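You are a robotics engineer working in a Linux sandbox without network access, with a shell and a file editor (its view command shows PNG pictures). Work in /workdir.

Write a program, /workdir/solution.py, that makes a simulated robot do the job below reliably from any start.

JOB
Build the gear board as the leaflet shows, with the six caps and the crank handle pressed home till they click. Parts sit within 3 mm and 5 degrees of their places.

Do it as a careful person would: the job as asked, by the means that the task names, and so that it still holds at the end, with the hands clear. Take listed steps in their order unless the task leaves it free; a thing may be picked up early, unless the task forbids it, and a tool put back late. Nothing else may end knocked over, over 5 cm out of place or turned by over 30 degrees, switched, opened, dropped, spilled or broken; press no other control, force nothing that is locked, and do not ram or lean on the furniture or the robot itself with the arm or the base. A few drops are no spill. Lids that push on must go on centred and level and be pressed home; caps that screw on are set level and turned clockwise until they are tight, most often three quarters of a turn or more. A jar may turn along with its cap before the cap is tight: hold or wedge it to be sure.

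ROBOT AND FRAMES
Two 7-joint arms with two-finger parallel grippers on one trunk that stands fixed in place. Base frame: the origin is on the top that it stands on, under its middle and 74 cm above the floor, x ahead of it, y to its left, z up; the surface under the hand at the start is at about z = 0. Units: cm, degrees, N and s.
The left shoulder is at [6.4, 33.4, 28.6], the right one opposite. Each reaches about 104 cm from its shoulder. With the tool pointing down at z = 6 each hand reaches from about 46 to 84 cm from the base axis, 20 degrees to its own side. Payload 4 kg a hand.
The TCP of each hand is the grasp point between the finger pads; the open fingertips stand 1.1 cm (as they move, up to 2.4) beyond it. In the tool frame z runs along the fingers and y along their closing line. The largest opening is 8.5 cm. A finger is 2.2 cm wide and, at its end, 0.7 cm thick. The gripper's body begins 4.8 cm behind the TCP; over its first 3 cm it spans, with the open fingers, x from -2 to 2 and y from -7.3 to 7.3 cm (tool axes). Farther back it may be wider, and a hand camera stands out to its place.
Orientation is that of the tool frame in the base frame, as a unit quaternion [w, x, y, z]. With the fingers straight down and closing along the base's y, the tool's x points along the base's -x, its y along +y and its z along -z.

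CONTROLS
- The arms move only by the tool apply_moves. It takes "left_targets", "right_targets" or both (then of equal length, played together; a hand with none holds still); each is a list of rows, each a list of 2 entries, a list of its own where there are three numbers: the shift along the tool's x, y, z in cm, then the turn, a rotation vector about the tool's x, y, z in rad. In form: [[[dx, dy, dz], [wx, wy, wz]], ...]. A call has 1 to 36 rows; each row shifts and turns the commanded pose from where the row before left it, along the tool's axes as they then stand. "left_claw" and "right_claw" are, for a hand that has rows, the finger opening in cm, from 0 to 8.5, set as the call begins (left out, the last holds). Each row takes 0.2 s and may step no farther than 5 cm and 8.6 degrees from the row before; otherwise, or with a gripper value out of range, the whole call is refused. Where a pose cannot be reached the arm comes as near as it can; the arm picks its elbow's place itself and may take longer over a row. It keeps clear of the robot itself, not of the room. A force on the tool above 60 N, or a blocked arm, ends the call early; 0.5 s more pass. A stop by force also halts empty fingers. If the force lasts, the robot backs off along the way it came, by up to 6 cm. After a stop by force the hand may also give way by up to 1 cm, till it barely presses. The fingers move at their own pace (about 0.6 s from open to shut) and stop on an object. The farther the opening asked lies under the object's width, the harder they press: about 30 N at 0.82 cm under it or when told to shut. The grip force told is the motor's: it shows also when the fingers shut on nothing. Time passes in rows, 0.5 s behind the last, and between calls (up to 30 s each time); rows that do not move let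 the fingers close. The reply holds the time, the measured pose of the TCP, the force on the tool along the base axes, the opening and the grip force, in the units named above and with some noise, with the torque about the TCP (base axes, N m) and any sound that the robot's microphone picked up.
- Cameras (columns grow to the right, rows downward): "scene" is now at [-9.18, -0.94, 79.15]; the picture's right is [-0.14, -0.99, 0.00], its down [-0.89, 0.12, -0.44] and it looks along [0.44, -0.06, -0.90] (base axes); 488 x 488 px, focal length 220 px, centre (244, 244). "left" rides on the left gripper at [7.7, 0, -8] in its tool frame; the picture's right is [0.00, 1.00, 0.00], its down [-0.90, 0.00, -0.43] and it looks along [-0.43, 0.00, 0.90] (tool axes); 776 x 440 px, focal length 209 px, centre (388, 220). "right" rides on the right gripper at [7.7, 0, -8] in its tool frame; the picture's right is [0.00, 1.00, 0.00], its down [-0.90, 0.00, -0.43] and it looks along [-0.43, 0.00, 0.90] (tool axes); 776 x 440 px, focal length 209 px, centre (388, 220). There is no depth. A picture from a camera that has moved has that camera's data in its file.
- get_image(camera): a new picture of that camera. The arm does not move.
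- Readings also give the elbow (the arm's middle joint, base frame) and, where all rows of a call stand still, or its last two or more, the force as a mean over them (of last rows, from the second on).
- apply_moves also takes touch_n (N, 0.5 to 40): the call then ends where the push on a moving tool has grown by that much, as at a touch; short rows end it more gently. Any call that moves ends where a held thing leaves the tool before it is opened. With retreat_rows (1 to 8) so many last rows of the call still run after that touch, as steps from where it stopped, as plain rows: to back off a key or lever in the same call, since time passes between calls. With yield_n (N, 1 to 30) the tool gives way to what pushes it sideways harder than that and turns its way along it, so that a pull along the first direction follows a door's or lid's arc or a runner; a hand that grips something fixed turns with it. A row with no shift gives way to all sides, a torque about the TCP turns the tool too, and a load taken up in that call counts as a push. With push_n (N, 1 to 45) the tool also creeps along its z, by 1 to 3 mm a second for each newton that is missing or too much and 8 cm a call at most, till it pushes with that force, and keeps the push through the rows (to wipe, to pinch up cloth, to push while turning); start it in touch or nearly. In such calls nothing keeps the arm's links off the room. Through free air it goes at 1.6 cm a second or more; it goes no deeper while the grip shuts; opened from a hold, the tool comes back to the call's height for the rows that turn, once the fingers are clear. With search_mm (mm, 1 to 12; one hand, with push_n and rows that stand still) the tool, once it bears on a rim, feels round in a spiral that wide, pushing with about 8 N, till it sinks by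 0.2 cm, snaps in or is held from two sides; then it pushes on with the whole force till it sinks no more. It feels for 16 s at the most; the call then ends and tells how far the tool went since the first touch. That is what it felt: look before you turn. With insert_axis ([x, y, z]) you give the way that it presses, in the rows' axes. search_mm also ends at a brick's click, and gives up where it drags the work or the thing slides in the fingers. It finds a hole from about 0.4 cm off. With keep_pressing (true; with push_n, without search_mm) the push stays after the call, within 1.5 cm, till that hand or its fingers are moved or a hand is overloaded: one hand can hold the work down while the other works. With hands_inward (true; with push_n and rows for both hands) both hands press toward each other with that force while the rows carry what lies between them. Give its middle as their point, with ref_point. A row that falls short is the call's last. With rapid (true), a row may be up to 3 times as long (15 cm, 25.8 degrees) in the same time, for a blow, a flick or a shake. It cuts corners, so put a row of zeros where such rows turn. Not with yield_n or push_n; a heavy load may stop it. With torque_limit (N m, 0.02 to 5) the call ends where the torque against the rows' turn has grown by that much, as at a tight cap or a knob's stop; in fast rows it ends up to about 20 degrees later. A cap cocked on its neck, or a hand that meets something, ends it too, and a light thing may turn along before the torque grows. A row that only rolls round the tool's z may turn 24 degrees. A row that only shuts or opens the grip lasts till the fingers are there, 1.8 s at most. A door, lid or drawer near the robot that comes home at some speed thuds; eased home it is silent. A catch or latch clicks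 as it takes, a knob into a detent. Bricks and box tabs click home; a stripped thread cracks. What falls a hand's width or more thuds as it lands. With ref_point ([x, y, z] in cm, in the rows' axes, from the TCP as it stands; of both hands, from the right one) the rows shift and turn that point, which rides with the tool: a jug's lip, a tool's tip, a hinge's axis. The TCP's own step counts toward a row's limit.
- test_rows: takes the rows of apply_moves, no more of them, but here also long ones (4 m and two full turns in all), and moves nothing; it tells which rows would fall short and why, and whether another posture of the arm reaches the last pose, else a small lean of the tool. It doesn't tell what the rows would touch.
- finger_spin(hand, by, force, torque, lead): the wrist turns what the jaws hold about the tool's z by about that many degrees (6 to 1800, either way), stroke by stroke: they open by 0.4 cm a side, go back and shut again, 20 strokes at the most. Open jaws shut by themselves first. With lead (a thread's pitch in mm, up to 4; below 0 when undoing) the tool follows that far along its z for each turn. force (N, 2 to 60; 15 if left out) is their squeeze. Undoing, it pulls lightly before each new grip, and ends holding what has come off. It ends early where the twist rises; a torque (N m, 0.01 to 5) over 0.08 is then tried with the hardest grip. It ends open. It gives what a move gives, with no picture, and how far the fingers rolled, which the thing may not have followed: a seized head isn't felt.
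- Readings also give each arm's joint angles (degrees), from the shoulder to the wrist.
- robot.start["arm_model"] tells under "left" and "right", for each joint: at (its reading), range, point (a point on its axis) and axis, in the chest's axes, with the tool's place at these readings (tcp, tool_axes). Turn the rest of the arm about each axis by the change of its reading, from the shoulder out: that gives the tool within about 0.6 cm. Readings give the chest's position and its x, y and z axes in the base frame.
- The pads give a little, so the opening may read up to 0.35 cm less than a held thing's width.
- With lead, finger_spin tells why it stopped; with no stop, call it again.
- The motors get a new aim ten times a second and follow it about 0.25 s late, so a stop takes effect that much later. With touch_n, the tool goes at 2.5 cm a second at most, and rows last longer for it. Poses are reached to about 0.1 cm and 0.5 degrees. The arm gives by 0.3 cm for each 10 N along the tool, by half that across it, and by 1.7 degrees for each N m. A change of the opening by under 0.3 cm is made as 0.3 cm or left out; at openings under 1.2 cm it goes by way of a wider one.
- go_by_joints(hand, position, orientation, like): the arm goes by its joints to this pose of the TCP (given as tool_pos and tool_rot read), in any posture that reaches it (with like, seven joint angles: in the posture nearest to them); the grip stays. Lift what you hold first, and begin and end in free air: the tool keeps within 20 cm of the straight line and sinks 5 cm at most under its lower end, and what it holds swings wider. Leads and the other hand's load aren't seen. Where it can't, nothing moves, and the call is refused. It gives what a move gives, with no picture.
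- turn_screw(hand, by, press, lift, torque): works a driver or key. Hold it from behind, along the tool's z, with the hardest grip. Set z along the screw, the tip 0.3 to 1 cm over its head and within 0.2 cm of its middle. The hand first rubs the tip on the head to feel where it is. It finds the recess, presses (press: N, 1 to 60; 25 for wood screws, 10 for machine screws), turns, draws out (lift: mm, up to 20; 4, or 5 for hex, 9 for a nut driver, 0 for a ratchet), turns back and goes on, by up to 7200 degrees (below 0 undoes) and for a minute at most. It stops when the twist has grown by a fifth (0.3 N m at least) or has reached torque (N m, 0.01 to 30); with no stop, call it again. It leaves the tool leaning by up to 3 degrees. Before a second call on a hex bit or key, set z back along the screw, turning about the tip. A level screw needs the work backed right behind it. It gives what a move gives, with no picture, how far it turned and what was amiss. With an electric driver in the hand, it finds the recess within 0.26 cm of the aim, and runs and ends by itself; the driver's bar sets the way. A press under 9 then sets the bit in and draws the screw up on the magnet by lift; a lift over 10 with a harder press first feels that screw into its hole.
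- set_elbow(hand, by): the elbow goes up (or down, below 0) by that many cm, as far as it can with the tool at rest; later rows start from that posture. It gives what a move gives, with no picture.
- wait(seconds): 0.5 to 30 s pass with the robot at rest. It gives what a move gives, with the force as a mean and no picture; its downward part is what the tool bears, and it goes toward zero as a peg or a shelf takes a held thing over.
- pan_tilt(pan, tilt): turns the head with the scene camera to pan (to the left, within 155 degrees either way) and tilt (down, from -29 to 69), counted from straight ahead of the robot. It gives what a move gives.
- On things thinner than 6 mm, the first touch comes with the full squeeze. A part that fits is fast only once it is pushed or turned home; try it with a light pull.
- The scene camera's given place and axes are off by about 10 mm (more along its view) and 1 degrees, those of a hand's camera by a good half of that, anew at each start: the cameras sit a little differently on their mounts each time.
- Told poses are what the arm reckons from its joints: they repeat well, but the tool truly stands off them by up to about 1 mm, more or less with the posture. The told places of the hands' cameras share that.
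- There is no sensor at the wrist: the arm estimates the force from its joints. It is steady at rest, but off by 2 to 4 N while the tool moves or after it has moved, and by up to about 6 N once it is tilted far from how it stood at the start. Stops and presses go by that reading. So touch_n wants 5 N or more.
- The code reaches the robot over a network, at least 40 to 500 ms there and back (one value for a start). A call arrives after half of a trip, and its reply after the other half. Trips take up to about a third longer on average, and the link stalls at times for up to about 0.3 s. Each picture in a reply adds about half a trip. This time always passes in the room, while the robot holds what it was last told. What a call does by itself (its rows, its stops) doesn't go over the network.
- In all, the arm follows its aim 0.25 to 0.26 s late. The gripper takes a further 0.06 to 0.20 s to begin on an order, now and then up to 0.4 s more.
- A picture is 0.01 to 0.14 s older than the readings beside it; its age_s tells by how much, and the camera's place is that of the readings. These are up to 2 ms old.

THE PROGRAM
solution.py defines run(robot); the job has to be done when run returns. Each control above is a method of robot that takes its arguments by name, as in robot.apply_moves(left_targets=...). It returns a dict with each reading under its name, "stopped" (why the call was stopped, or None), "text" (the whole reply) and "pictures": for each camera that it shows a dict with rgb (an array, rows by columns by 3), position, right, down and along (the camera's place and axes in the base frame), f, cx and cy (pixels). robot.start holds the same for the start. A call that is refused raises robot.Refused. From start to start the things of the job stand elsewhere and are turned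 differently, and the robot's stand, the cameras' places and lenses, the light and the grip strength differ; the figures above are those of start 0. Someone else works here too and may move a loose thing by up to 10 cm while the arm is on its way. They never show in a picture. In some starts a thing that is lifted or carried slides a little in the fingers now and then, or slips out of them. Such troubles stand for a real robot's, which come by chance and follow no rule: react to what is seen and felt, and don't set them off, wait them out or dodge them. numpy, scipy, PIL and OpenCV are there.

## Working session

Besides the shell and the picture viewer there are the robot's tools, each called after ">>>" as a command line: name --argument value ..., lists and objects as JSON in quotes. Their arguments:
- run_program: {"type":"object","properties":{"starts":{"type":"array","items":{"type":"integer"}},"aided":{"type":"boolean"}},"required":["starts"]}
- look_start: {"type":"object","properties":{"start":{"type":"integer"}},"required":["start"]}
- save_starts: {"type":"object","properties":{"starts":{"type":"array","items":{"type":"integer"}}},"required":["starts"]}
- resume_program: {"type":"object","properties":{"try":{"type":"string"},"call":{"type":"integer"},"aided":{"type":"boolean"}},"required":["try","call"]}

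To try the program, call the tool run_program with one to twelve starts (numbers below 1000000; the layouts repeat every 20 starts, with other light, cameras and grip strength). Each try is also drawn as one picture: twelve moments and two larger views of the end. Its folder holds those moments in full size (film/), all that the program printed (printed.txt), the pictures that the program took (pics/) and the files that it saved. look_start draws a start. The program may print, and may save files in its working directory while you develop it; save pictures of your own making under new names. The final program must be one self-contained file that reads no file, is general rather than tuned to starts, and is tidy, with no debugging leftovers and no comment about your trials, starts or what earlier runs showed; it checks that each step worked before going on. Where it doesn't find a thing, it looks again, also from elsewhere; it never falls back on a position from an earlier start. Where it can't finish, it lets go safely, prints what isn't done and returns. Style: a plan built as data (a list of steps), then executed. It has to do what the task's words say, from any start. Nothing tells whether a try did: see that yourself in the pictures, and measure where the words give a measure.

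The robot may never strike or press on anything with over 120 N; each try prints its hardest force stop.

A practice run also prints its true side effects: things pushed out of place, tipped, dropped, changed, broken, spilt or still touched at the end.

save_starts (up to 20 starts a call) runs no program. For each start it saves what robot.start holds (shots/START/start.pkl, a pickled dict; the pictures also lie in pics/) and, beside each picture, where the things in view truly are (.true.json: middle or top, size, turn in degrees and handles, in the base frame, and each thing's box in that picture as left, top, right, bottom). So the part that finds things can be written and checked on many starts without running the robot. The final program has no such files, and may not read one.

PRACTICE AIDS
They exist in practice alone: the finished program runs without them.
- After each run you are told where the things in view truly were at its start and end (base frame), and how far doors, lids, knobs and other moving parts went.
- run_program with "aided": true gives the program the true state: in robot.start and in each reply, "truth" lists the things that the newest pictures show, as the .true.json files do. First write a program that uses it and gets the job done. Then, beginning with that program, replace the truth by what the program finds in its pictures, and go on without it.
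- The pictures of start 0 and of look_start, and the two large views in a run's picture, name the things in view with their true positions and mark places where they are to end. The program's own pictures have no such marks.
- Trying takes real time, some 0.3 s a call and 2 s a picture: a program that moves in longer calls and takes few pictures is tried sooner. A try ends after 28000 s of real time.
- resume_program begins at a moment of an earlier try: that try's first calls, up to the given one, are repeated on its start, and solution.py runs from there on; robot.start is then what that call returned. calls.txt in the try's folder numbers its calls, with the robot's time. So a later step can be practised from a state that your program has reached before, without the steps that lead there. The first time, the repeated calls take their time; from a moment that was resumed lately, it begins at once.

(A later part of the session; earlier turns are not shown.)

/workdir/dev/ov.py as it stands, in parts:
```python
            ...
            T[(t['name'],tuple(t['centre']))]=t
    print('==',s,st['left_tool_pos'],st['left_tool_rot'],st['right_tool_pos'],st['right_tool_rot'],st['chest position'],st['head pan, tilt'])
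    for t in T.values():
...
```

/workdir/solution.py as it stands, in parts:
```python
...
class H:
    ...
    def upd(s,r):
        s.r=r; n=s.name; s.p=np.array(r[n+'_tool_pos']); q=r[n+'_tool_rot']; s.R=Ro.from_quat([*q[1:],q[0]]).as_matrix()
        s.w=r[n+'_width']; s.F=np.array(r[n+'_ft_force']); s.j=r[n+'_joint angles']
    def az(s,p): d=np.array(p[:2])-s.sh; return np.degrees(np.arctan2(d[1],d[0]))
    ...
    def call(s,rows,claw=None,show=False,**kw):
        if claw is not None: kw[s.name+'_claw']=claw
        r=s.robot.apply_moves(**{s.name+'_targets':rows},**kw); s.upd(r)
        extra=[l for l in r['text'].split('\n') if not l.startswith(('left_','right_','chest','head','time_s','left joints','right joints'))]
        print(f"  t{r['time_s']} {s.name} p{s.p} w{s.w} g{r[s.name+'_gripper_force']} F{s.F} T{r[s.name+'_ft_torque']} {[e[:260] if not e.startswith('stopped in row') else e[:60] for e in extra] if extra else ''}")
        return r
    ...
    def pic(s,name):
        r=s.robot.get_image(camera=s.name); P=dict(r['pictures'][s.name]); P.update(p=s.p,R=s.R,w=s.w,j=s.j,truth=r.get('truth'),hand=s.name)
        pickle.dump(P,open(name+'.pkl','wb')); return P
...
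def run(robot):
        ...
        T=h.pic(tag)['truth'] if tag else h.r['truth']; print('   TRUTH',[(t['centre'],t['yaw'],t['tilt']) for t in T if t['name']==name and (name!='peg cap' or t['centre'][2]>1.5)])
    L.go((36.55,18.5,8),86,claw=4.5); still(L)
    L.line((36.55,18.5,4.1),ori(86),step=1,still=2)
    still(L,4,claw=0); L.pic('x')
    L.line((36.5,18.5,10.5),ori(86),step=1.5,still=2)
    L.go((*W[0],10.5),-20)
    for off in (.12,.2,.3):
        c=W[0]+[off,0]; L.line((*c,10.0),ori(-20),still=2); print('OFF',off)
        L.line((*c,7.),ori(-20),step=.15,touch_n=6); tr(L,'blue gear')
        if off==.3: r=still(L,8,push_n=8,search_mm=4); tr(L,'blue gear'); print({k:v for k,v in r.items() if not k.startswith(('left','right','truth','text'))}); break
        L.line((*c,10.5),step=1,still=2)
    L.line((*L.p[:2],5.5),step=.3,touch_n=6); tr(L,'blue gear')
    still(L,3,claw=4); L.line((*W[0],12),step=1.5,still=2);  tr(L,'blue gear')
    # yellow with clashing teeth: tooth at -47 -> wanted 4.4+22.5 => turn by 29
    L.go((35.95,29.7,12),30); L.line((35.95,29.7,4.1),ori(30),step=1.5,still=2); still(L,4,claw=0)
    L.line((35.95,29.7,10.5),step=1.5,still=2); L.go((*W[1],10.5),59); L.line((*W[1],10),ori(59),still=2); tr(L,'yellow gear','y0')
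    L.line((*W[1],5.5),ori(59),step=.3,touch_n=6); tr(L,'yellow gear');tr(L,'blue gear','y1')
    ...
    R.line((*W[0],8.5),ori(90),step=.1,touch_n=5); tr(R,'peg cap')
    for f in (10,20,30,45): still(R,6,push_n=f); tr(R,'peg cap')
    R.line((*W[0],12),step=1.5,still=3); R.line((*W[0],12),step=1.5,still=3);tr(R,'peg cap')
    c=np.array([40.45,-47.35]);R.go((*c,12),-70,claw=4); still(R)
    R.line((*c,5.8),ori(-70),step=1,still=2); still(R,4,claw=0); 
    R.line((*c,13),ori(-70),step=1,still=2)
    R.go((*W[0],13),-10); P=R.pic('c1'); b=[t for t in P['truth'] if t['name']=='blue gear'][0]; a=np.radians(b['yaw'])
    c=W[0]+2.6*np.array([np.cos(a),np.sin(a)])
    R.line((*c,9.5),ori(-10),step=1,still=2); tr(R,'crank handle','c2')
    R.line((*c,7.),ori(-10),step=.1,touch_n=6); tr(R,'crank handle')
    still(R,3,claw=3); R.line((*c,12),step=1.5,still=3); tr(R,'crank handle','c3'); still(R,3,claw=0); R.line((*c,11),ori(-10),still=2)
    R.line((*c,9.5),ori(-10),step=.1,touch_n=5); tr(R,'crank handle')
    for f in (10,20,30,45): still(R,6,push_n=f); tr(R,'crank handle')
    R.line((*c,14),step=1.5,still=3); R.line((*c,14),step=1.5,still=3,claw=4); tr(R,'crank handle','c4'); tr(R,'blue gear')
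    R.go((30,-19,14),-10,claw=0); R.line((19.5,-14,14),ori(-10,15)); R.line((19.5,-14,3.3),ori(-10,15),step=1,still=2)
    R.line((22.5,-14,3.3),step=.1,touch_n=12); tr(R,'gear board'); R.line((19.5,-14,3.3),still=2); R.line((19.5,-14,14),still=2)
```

View /workdir/dev/a.png

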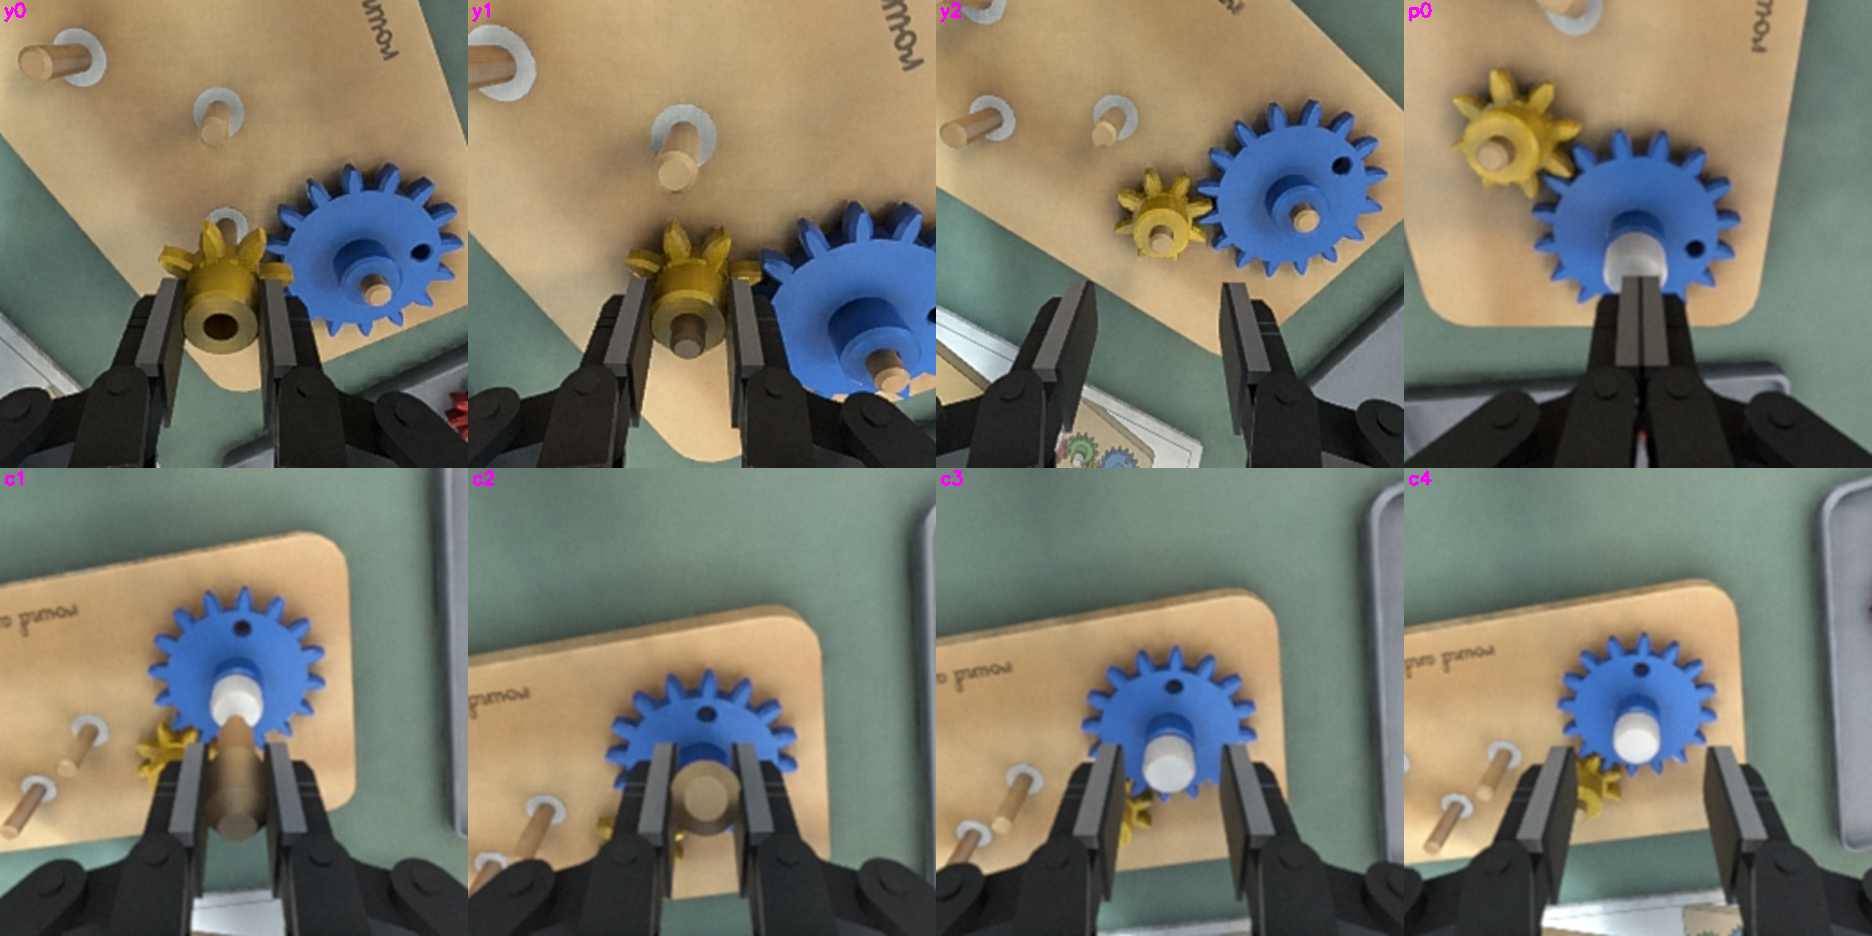

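```bash
cd /workdir; df -h . | tail -1; cat > dev/oracle.py <<'E'
import pickle
import numpy as np
from scipy.spatial.transform import Rotation as Ro
np.set_printoptions(precision=2,suppress=True,linewidth=200)
DOWN=np.diag([-1.,1,-1]); UP=np.array([0,0,1.])
def Rz(a): return Ro.from_euler('z',a,degrees=True).as_matrix()
def ori(yaw,tilt=0): return Ro.from_euler('ZY',[yaw,tilt],degrees=True).as_matrix()@DOWN
def wrap(a,p=360): return (a+p/2)%p-p/2
def unit(a): return np.array([np.cos(np.radians(a)),np.sin(np.radians(a)),0])
PEGS=np.array([[-2.29,9.849],[2.262,5.759],[-0.133,1.258],[3.311,-3.15],[-0.793,-5.717],[-2.374,-10.576]])+[.04,0]
GEARS=dict(blue=(16,170),yellow=(8,4.4),green=(12,23.9),red=(10,18.6),purple=(9,26.6),orange=(11,11.05))
WORLD={}; LOG=dict(n=0,held=None)
def note(r,arm):
    if 'truth' not in r: return
    seen={}
    for t in r['truth']: seen.setdefault(t['name'],[]).append(t)
    for name,ts in seen.items():
        old=WORLD.setdefault(name,[])
        if name!='peg cap':
            t=ts[0]
            if old and (np.linalg.norm(np.subtract(t['centre'],old[0]['centre']))>.25 or abs(wrap(t['yaw']-old[0]['yaw']))>3) and name!=LOG['held']: print('    MOVED',r.get('time_s'),name,old[0]['centre'],old[0]['yaw'],'->',t['centre'],t['yaw'],t['tilt'])
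            WORLD[name]=[t]
        elif len(ts)==6:
            for a,b in zip(old,ts):
                if np.linalg.norm(np.subtract(a['centre'],b['centre']))>.25 and LOG['held']!=name: print('    MOVED',r.get('time_s'),name,a['centre'],'->',b['centre'],b['tilt'])
            WORLD[name]=ts
        else: WORLD[name]=ts+[o for o in old if all(np.linalg.norm(np.subtract(o['centre'],t['centre']))>1.5 for t in ts) and o['centre'][2]<6.2][:6-len(ts)]
    WORLD['now']=seen
class Arm:
    def __init__(s,robot,name):
        s.robot,s.name=robot,name
        s.sh=np.array(robot.start['arm_model'][name]['point'][0][:2]+[robot.start['chest position'][2]])
        s.read(robot.start); s.ap,s.aR=s.p,s.R
    def read(s,r):
        n=s.name; s.r=r; s.p=np.array(r[n+'_tool_pos']); q=r[n+'_tool_rot']; s.R=Ro.from_quat([*q[1:],q[0]]).as_matrix(); s.w=r[n+'_width']; s.F=np.array(r[n+'_ft_force']); s.j=r[n+'_joint angles']; note(r,s)
    def az(s,p): return np.degrees(np.arctan2(p[1]-s.sh[1],p[0]-s.sh[0]))
    def span(s,p,yaw,tilt): return np.linalg.norm(p-30.95*ori(yaw,tilt)[:,2]-s.sh)
    def rows(s,poses):
        p,R=s.ap,s.aR; out=[]
        for p1,R1 in poses:
            out.append([(R.T@(p1-p)).tolist(),Ro.from_matrix(R.T@R1).as_rotvec().tolist()]); p,R=p1,R1
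        return out
    def send(s,poses,claw=None,**kw):
        if claw is not None: kw[s.name+'_claw']=claw
        p0=s.ap
        r=s.robot.apply_moves(**{s.name+'_targets':s.rows(poses)},**kw); s.read(r)
        s.ap,s.aR=poses[-1]
        if r['stopped']:
            d=s.ap-p0
            if "row's line" in r['stopped'] and d@d>0: s.ap=p0+d*((s.p-p0)@d)/(d@d)
            else: s.ap,s.aR=s.p,s.R
        extra=[l for l in r['text'].split('\n') if not l.startswith(('left_','right_','chest','head','time_s','left joints','right joints','stops so'))]
        extra=[e for e in extra if 'as much as was asked' not in e]
        s.heard=r.get('heard')
        if extra: print('    ',r['time_s'],s.name,extra)
        if not r['stopped'] and np.linalg.norm(s.p-s.ap)>.25: print('    OFF',s.p-s.ap,s.j); s.ap,s.aR=s.p,s.R
        return r
    def still(s,n=2,**kw): return s.send([(s.ap,s.aR)]*n,**kw)
    def line(s,p,step=2.,still=1,**kw):
        p=np.array(p,float); n=int(max(1,np.ceil(np.linalg.norm(p-s.ap)/step)))
        return s.send([(s.ap+(p-s.ap)*k/n,s.aR) for k in range(1,n+1)]+[(p,s.aR)]*still,**kw)
    def toz(s,z,**kw): return s.line([*s.ap[:2],z],**kw)
    def cyl(s,p,R):
        az=s.az(p); M=R@DOWN; yaw=np.degrees(np.arctan2(-M[0,1],M[1,1]))
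        return np.array([np.hypot(*(p-s.sh)[:2]),az,p[2],(yaw-az)%360,np.degrees(np.arctan2(-M[2,0],M[2,2]))])
    def go(s,p,yaw,tilt=0,**kw):
        p=np.array(p,float); a=s.cyl(s.ap,s.aR); b=s.cyl(p,ori(yaw,tilt))
        def at(t):
            t=t*t*(3-2*t); r,az,z,rho,ti=a+(b-a)*t
            return np.array([*(s.sh+r*unit(az))[:2],z]),ori(az+rho,ti)
        n=max(1,int(np.linalg.norm(p-s.ap)/3))
        while True:
            poses=[at(k/n) for k in range(1,n+1)]
            if all(np.linalg.norm(r[0])<4 and np.linalg.norm(r[1])<0.14 for r in s.rows(poses)): break
            n+=1
        poses+=poses[-1:]
        for i in range(0,len(poses),36):
            r=s.send(poses[i:i+36],**kw)
            if r['stopped']: break
        return r
    def pic(s,tag):
        r=s.robot.get_image(camera=s.name); note(r,s); P=dict(r['pictures'][s.name]); P.update(p=s.p,R=s.R,w=s.w,j=s.j,truth=r.get('truth'),hand=s.name,tag=tag)
        del P['rgb']; P['file']=r.get('taken'); P['n']=LOG['n']; LOG['n']+=1; LOG.setdefault('pics',[]).append(P); pickle.dump(LOG['pics'],open('pics.pkl','wb')); return P
def run(robot):
    arms=[Arm(robot,'left'),Arm(robot,'right')]
    def board():
        t=WORLD['gear board'][0]; return np.array([*t['centre'][:2],0]),t['yaw']+90
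    def peg(i): c,a=board(); return c+Rz(a)@np.r_[PEGS[i],0]
    def tilt_for(arm,spots):
        for t in range(0,26,5):
            if all(27.5<arm.span(p+UP*dz,y,t)<70 for p,y in spots for dz in (0,6)): return t
    def park(arm):
        c,a=board(); p=c+[5,38*np.sign(arm.sh[1]),22]
        if np.linalg.norm(arm.p-p)>1:
            if arm.p[2]<13: arm.toz(14)
            arm.go(p,arm.az(p)+30,0,claw=4.5)
    def other(arm): return arms[1-arms.index(arm)]
    def held(arm,name,tag):
        ts=WORLD['now'].get(name,[])
        if not ts: print('    held?',tag,'not listed'); return None
        t=min(ts,key=lambda t:np.linalg.norm(t['centre']-arm.p)); yaw=arm.cyl(arm.p,arm.R); yaw=yaw[1]+yaw[3]
        print('    held',tag,arm.r['time_s'],arm.R.T@(t['centre']-arm.p),'dyaw',round(wrap(t['yaw']-yaw),1),'tilt',t['tilt'],'w',arm.w,'at',t['centre']); return t
    for arm in arms: arm.go([min(arm.p[0],42),arm.p[1],max(arm.p[2],24)],0) 
    for arm in arms[::-1]: park(arm); arm.pic('survey')
    for arm in arms:
        park(other(arm)); c,a=board()
        for d,rho,t in (((3,0,13),30,0),((2,0,11),30,20),((0,0,11),110,0),((-2,0,11),190,0),((3,0,13),50,0)):
            p=c+d
            while arm.span(p,arm.az(p)+rho,t)<27.5: p[0]+=1
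            arm.go(p,arm.az(p)+rho,t); arm.pic('calib')
    def transfer(name,find,target,zgrip,zseat,wid,turn=None,N=None,rho=30,carry=7,place_yaw=None):
        for attempt in range(3):
            t=find(); p=np.array([*t['centre'][:2],zgrip]); q=target()+UP*zseat
            if t['tilt']>5 or t['foot_top_z'][0]>.9: print('   LYING',t); return False
            arm=arms[0] if p[1]>board()[0][1] else arms[1]
            park(other(arm))
            y2=arm.az(q)+rho if place_yaw is None else place_yaw; y1=arm.az(p)+rho
            if turn is not None:
                d=wrap(turn()-t['yaw']-(y2-y1),360/N)
                if d>0: y2+=d
                else: y1-=d
            tilt=tilt_for(arm,[(p,y1),(q,y2)]); print(name,arm.name,'attempt',attempt,'tilt',tilt,p,q)
            if arm.p[2]<12: arm.toz(12)
            arm.go(p+UP*(carry+.5),y1,tilt,claw=wid+2); arm.pic('look '+name); t2=find(p)
            if np.linalg.norm(np.subtract(t2['centre'],t['centre']))>.15: print('   moved on the way'); continue
            arm.toz(zgrip+2.5,still=0); r=arm.toz(zgrip,step=.5,touch_n=8)
            if r['stopped']: print('   touched',arm.p); arm.toz(12); arm.pic('x'); continue
            arm.still(3,claw=0); arm.pic('grip '+name); LOG['held']=name; held(arm,name,'grip')
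            if abs(arm.w-wid)>.25: print('   missed',arm.w); arm.still(3,claw=wid+2); arm.toz(12); LOG['held']=None; arm.pic('x'); continue
            arm.toz(zgrip+carry,step=1.5); held(arm,name,'lift')
            q=target(); arm.go([*q[:2],zgrip+carry],y2,tilt); arm.pic('hover '+name); t=held(arm,name,'hover')
            if arm.w<wid-.3: print('   DROPPED'); LOG['held']=None; arm.still(3,claw=wid+2); arm.toz(18); arm.pic('dropped'); robot.get_image(camera='scene'); continue
            off=np.array(t['centre'])-arm.p; q=target()
            if np.linalg.norm(off[:2])<.12+.04*tilt: off[:2]=(off[:2]-(arm.R@[0,1,0])[:2]*(off@arm.R[:,1]))
            arm.line([*(q-off)[:2],arm.ap[2]])
            rim=zseat+(3.5 if 'gear' in name else .8)
            arm.toz(rim+.4,step=.5,touch_n=8); r=arm.toz(zseat-.5,step=.15,touch_n=5); print('    touch',arm.p[2]-zseat)
            if arm.p[2]>zseat+.35:
                arm.still(8,push_n=8,search_mm=5,insert_axis=(arm.R.T@-UP).tolist()); print('    searched',arm.p[2]-zseat)
            held(arm,name,'set')
            arm.still(3,claw=wid+1); arm.toz(12.5,step=1.5); LOG['held']=None; arm.pic('placed '+name)
            return arm
    def press(q,top):
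        arm=min(arms,key=lambda a:(tilt_for(a,[(q+UP*(top+2.4),a.az(q)+30)]),a.p[2]>20)); park(other(arm))
        arm.go(q+UP*12.5,arm.az(q)+30,0,claw=0); arm.toz(top+2.4+.6); arm.toz(top+2.4-.6,step=.1,touch_n=5); print('   press',arm.name,arm.p[2]-2.4)
        for f in (8,12,16,20,25,30,35,40):
            r=arm.toz(arm.p[2]-2.2,step=.07,touch_n=f); 
            if arm.heard or (top<7 and f>=20): break
        print('   pressed',f,arm.heard,arm.p[2]-2.4,arm.F,bool(r['stopped'])); arm.toz(12.5); arm.still(3,claw=4); arm.pic('pressed')
    for i,(col,(N,ph)) in enumerate(GEARS.items()):
        name=col+' gear'
        transfer(name,lambda p=None:WORLD[name][0],lambda:peg(i),4.1,6.05,2.5,lambda:ph+board()[1],N if i else 1)
        print('   ->',WORLD[name][0]['centre'],round(wrap(WORLD[name][0]['yaw']-ph-board()[1],360/N),1))
    def cap(p=None):
        free=[t for t in WORLD['peg cap'] if t['centre'][2]<5 and t['tilt']<5]
        return min(free,key=lambda t:-t['centre'][0] if p is None else np.linalg.norm(t['centre']-p))
    for i in range(6):
        if transfer('peg cap',cap,lambda:peg(i),3.25,8.05,2.2): press(peg(i),6.8)
    hole=lambda:np.array([*WORLD['blue gear'][0]['centre'][:2],0])+2.6*unit(WORLD['blue gear'][0]['yaw'])
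    if transfer('crank handle',lambda p=None:WORLD['crank handle'][0],hole,5.8,7.8,1.8,rho=310,place_yaw=-10): press(hole(),7.9)
    for arm in arms: park(arm)
    c,a=board(); arms[0].go(c+[4,0,16],arms[0].az(c)+30); arms[0].pic('final')
    for col,(N,ph) in GEARS.items(): t=WORLD[col+' gear'][0]; print(col,t['centre'],round(wrap(t['yaw']-ph-a,360/N),1))
    print([t['centre'] for t in WORLD['peg cap']],WORLD['crank handle'][0]); park(arms[0])
E
cp dev/oracle.py solution.py
```

```text
/dev/vda        252G  1.7G   80G   2% /
```

>>> run_program --starts '[3]' --aided true

```text
start 3: the program crashed; ended at 211 s after 110 calls; force stops 0; side effects: none; picture: runs/006_start3/film.png
truly, at the start (base frame, cm): gear board middle [22.9, -17.0, 3.0], turned -90.0 degrees; blue gear middle [31.1, 10.1, 1.7], turned -88.0 degrees; yellow gear middle [31.2, 21.3, 1.7], turned -51.0 degrees; green gear middle [32.5, -41.5, 1.7], turned -16.0 degrees; red gear middle [19.1, 8.6, 1.7], turned 23.0 degrees; purple gear middle [19.5, -41.3, 1.7], turned 58.0 degrees; orange gear middle [19.2, 20.2, 1.7], turned 97.0 degrees; peg cap middle [17.3, -49.0, 1.2], turned -135.0 degrees; peg cap middle [17.3, -54.8, 1.2], turned -135.0 degrees; peg cap middle [22.9, -49.0, 1.2], turned -135.0 degrees; peg cap middle [22.9, -54.8, 1.2], turned -135.0 degrees; peg cap middle [28.5, -49.0, 1.2], turned -135.0 degrees; peg cap middle [28.5, -54.8, 1.2], turned -135.0 degrees; crank handle middle [34.0, -54.5, 3.3], turned -135.0 degrees; leaflet middle [50.0, -17.0, 13.3], turned -90.0 degrees; grey cap tray middle [25.5, -47.5, 0.8], turned -90.0 degrees
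truly, at the end (base frame, cm): gear board middle [22.6, -17.1, 3.0], turned -89.0 degrees; blue gear middle [20.2, -7.3, 3.7], turned 172.0 degrees; yellow gear middle [24.8, -11.3, 3.7], turned -78.0 degrees; green gear middle [22.5, -15.8, 3.7], turned 52.0 degrees; red gear middle [26.1, -20.2, 3.7], turned 20.0 degrees; purple gear middle [19.5, -41.3, 1.7], turned 58.0 degrees; orange gear middle [19.2, 20.2, 1.7], turned 97.0 degrees; peg cap middle [17.3, -49.0, 1.2], turned -135.0 degrees; peg cap middle [17.3, -54.8, 1.2], turned -135.0 degrees; peg cap middle [22.9, -49.0, 1.2], turned -135.0 degrees; peg cap middle [22.9, -54.8, 1.2], turned -135.0 degrees; peg cap middle [28.5, -49.0, 1.2], turned -135.0 degrees; peg cap middle [28.5, -54.8, 1.2], turned -135.0 degrees; crank handle middle [34.0, -54.5, 3.3], turned -135.0 degrees; grey gear tray middle [24.9, 14.8, 0.7], turned -88.0 degrees; grey cap tray middle [25.5, -47.5, 0.8], turned -90.0 degrees
eld hover 191.9 [ 0.07 -0.05  2.37] dyaw 55.4 tilt 0 w 2.52 at [25.8, -20.2, 8.8]
    touch 3.3999999999999995
     202.9 left ['the left tool went since the first touch: [0.16, 0.07, -3.37]', 'stopped in row 8 (left hand): it sank and bears again, or is held from two sides; the commanded pose is now the measured one']
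    searched -0.009999999999999787
    held set 202.9 [ 0.04 -0.02  2.34] dyaw 55.5 tilt 0 w 2.52 at [26.1, -20.2, 3.7]
   -> [26.1, -20.2, 3.7] 0.4
purple gear right attempt 0 tilt None [ 19.5 -41.3   4.1] [ 21.95 -22.83   6.05]
  r = _umath_linalg.det(a, signature=signature)
Traceback (most recent call last):
  File "solution.py", line 152, in run
    transfer(name,lambda p=None:WORLD[name][0],lambda:peg(i),4.1,6.05,2.5,lambda:ph+board()[1],N if i else 1)
    ~~~~~~~~^^^^^^^^^^^^^^^^^^^^^^^^^^^^^^^^^^^^^^^^^^^^^^^^^^^^^^^^^^^^^^^^^^^^^^^^^^^^^^^^^^^^^^^^^^^^^^^^^
  File "solution.py", line 124, in transfer
    arm.go(p+UP*(carry+.5),y1,tilt,claw=wid+2); arm.pic('look '+name); t2=find(p)
    ~~~~~~^^^^^^^^^^^^^^^^^^^^^^^^^^^^^^^^^^^^
  File "solution.py", line 74, in go
    if all(np.linalg.norm(r[0])<4 and np.linalg.norm(r[1])<0.14 for r in s.rows(poses)): break
                                                                         ~~~~~~^^^^^^^
  File "solution.py", line 41, in rows
    out.append([(R.T@(p1-p)).tolist(),Ro.from_matrix(R.T@R1).as_rotvec().tolist()]); p,R=p1,R1
                                      ~~~~~~~~~~~~~~^^^^^^^^
  File "scipy/spatial/transform/_rotation.pyx", line 1159, in scipy.spatial.transform._rotation.Rotation.from_matrix
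numpy.linalg.LinAlgError: SVD did not converge
```

```bash
cd /workdir; d=$(ls -d runs/* | tail -1); cut -c1-200 $d/printed.txt | grep -v "held lift\|held grip"| head -70
```

```text
blue gear left attempt 0 tilt 0 [31.1 10.1  4.1] [20.65 -7.15  6.05]
    held hover 73.3 [ 0.04 -0.04  2.34] dyaw -149.0 tilt 0 w 2.48 at [20.6, -7.2, 8.7]
    touch 3.2700000000000005
    MOVED 96.7 gear board [22.9, -17.0, 3.0] -90.0 -> [22.4, -17.1, 3.0] -88.0 0
     96.7 left ['the left tool went since the first touch: [-0.77, -0.16, -0.17]']
    OFF [-0.74 -0.14 -3.39] [60.4, 37.1, -15.4, 109.0, 16.7, 35.9, 134.3]
    searched -0.1200000000000001
    held set 96.7 [-0.01 -0.1   2.23] dyaw -144.3 tilt 0 w 2.4 at [19.9, -7.4, 3.7]
    OFF [-0.22  0.14 -0.43] [57.3, 30.8, -19.6, 105.8, 13.9, 45.9, 136.7]
   -> [19.9, -7.4, 3.7] 3.0
yellow gear left attempt 0 tilt 0 [31.2 21.3  4.1] [ 24.5  -11.26   6.05]
    MOVED 105.6 yellow gear [31.2, 21.3, 1.7] -51.0 -> [26.2, 17.5, 1.7] -51.0 0
    MOVED 107.4 yellow gear [26.2, 17.5, 1.7] -51.0 -> [24.0, 15.9, 1.7] -52.0 0
   missed 0.0
yellow gear left attempt 1 tilt 5 [24.  15.9  4.1] [ 24.5  -11.26   6.05]
    MOVED None peg cap [28.5, -49.0, 1.2] -> [17.3, -49.0, 1.2] 0
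    MOVED None peg cap [28.5, -54.8, 1.2] -> [17.3, -54.8, 1.2] 0
    MOVED None peg cap [17.3, -49.0, 1.2] -> [22.9, -49.0, 1.2] 0
    MOVED None peg cap [17.3, -54.8, 1.2] -> [22.9, -54.8, 1.2] 0
    MOVED None peg cap [22.9, -49.0, 1.2] -> [28.5, -49.0, 1.2] 0
    MOVED None peg cap [22.9, -54.8, 1.2] -> [28.5, -54.8, 1.2] 0
    held hover 124.7 [-0.13 -0.03  2.39] dyaw -45.3 tilt 0 w 2.52 at [24.4, -11.3, 8.7]
    touch 3.3099999999999996
     134.2 left ['the left tool went since the first touch: [0.08, 0.02, -3.3]', 'stopped in row 8 (left hand): it sank and bears again, or is held from two sides; the commanded pose is now the measur
    searched 0.0
    held set 134.2 [-0.14 -0.05  2.35] dyaw -40.2 tilt 0 w 2.44 at [24.6, -11.3, 3.7]
   -> [24.6, -11.3, 3.7] 5.6
green gear right attempt 0 tilt 10 [ 32.5 -41.5   4.1] [ 22.26 -15.85   6.05]
    held hover 154.8 [-0.44 -0.02  2.38] dyaw -28.2 tilt 0 w 2.48 at [22.2, -15.8, 8.8]
    touch 2.4400000000000004
    MOVED 170.6 blue gear [19.9, -7.4, 3.7] 173.0 -> [20.2, -7.3, 3.7] 172.0 0
     170.6 right ['the right tool went since the first touch: [0.18, -0.01, -0.04]', 'stopped in row 8 (right hand): it sank and bears again, or is held from two sides; the commanded pose is now the m
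    searched 0.07000000000000028
    held set 170.6 [-0.47 -0.03  2.37] dyaw -33.4 tilt 0 w 2.44 at [22.5, -15.8, 3.7]
   -> [22.5, -15.8, 3.7] -3.9
red gear left attempt 0 tilt 0 [19.1  8.6  4.1] [ 26.01 -20.19   6.05]
    MOVED None peg cap [28.5, -49.0, 1.2] -> [17.3, -49.0, 1.2] 0
    MOVED None peg cap [28.5, -54.8, 1.2] -> [17.3, -54.8, 1.2] 0
    MOVED None peg cap [17.3, -49.0, 1.2] -> [22.9, -49.0, 1.2] 0
    MOVED None peg cap [17.3, -54.8, 1.2] -> [22.9, -54.8, 1.2] 0
    MOVED None peg cap [22.9, -49.0, 1.2] -> [28.5, -49.0, 1.2] 0
    MOVED None peg cap [22.9, -54.8, 1.2] -> [28.5, -54.8, 1.2] 0
    held hover 191.9 [ 0.07 -0.05  2.37] dyaw 55.4 tilt 0 w 2.52 at [25.8, -20.2, 8.8]
    touch 3.3999999999999995
     202.9 left ['the left tool went since the first touch: [0.16, 0.07, -3.37]', 'stopped in row 8 (left hand): it sank and bears again, or is held from two sides; the commanded pose is now the measu
    searched -0.009999999999999787
    held set 202.9 [ 0.04 -0.02  2.34] dyaw 55.5 tilt 0 w 2.52 at [26.1, -20.2, 3.7]
   -> [26.1, -20.2, 3.7] 0.4
purple gear right attempt 0 tilt None [ 19.5 -41.3   4.1] [ 21.95 -22.83   6.05]
numpy/linalg/_linalg.py:2431: RuntimeWarning: invalid value encountered in det
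  r = _umath_linalg.det(a, signature=signature)
Traceback (most recent call last):
  File "solution.py", line 152, in run
    transfer(name,lambda p=None:WORLD[name][0],lambda:peg(i),4.1,6.05,2.5,lambda:ph+board()[1],N if i else 1)
    ~~~~~~~~^^^^^^^^^^^^^^^^^^^^^^^^^^^^^^^^^^^^^^^^^^^^^^^^^^^^^^^^^^^^^^^^^^^^^^^^^^^^^^^^^^^^^^^^^^^^^^^^^
  File "solution.py", line 124, in transfer
    arm.go(p+UP*(carry+.5),y1,tilt,claw=wid+2); arm.pic('look '+name); t2=find(p)
    ~~~~~~^^^^^^^^^^^^^^^^^^^^^^^^^^^^^^^^^^^^
  File "solution.py", line 74, in go
    if all(np.linalg.norm(r[0])<4 and np.linalg.norm(r[1])<0.14 for r in s.rows(poses)): break
                                                                         ~~~~~~^^^^^^^
  File "solution.py", line 41, in rows
    out.append([(R.T@(p1-p)).tolist(),Ro.from_matrix(R.T@R1).as_rotvec().tolist()]); p,R=p1,R1
                                      ~~~~~~~~~~~~~~^^^^^^^^
  File "scipy/spatial/transform/_rotation.pyx", line 1159, in scipy.spatial.transform._rotation.Rotation.from_matrix
```

```bash
cd /workdir; python3 - <<'E'
s=open('dev/oracle.py').read()
s=s.replace("for t in range(0,26,5):\n            if all(27.5<","for t in range(0,36,5):\n            if all(26.5<")
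s=s.replace("rho=30,carry","rho=22,carry")
s=s.replace("""            for a,b in zip(old,ts):
                if np.linalg.norm(np.subtract(a['centre'],b['centre']))>.25 and LOG['held']!=name: print('    MOVED',r.get('time_s'),name,a['centre'],'->',b['centre'],b['tilt'])""",
"""            for b in ts:
                if old and min(np.linalg.norm(np.subtract(a['centre'],b['centre'])) for a in old)>.25 and LOG['held']!=name: print('    MOVED',r.get('time_s'),name,'->',b['centre'],b['tilt'])""")
s=s.replace("if arm.p[2]<12: arm.toz(12)\n","if arm.p[2]<12: arm.toz(12)\n            lead=lambda y:-ori(y,tilt)[:,2]*1.8-UP*(1.8-1.1*np.sin(np.radians(tilt))); p0=p; p=p+lead(y1); zg,zs=zgrip,zseat; zg=p[2]; zs=zseat+zg-zgrip\n")
a,b=s.split("zs=zseat+zg-zgrip\n"); b,c=b.split("    def press(")
b=b.replace("zgrip","zg").replace("zseat","zs").replace("find(p)","find(p0)").replace("q=target(); arm.go(","q=target()+lead(y2); arm.go(")
b=b.replace("            if np.linalg.norm(off[:2])<.12+.04*tilt: off[:2]=(off[:2]-(arm.R@[0,1,0])[:2]*(off@arm.R[:,1]))\n","            if np.linalg.norm((off+lead(y2))[:2])<.2: off=-lead(y2)\n")
b=b.replace("            if arm.p[2]>zs+.35:\n                arm.still","""            for k in range(4):
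                if arm.p[2]<zs+.35: break
                d=(arm.p-arm.ap)[:2]; f=arm.F.copy(); arm.line([*(arm.p[:2]+.5*d),arm.p[2]+.05],still=0); arm.toz(zs-.5,step=.15,touch_n=9); print('    nudge',d,f,arm.p[2]-zs)
            if arm.p[2]>zs+.35:\n                arm.still""")
s=a+"zs=zseat+zg-zgrip\n"+b+"    def press("+c
s=s.replace("(tilt_for(a,[(q+UP*(top+2.4),a.az(q)+30)]),a.p[2]>20)","(tilt_for(a,[(q+UP*(top+2.4),a.az(q)+30)])!=0,a.p[2]>20)")
open('dev/oracle.py','w').write(s)
E
cp dev/oracle.py solution.py
```

```text
(no output)
```

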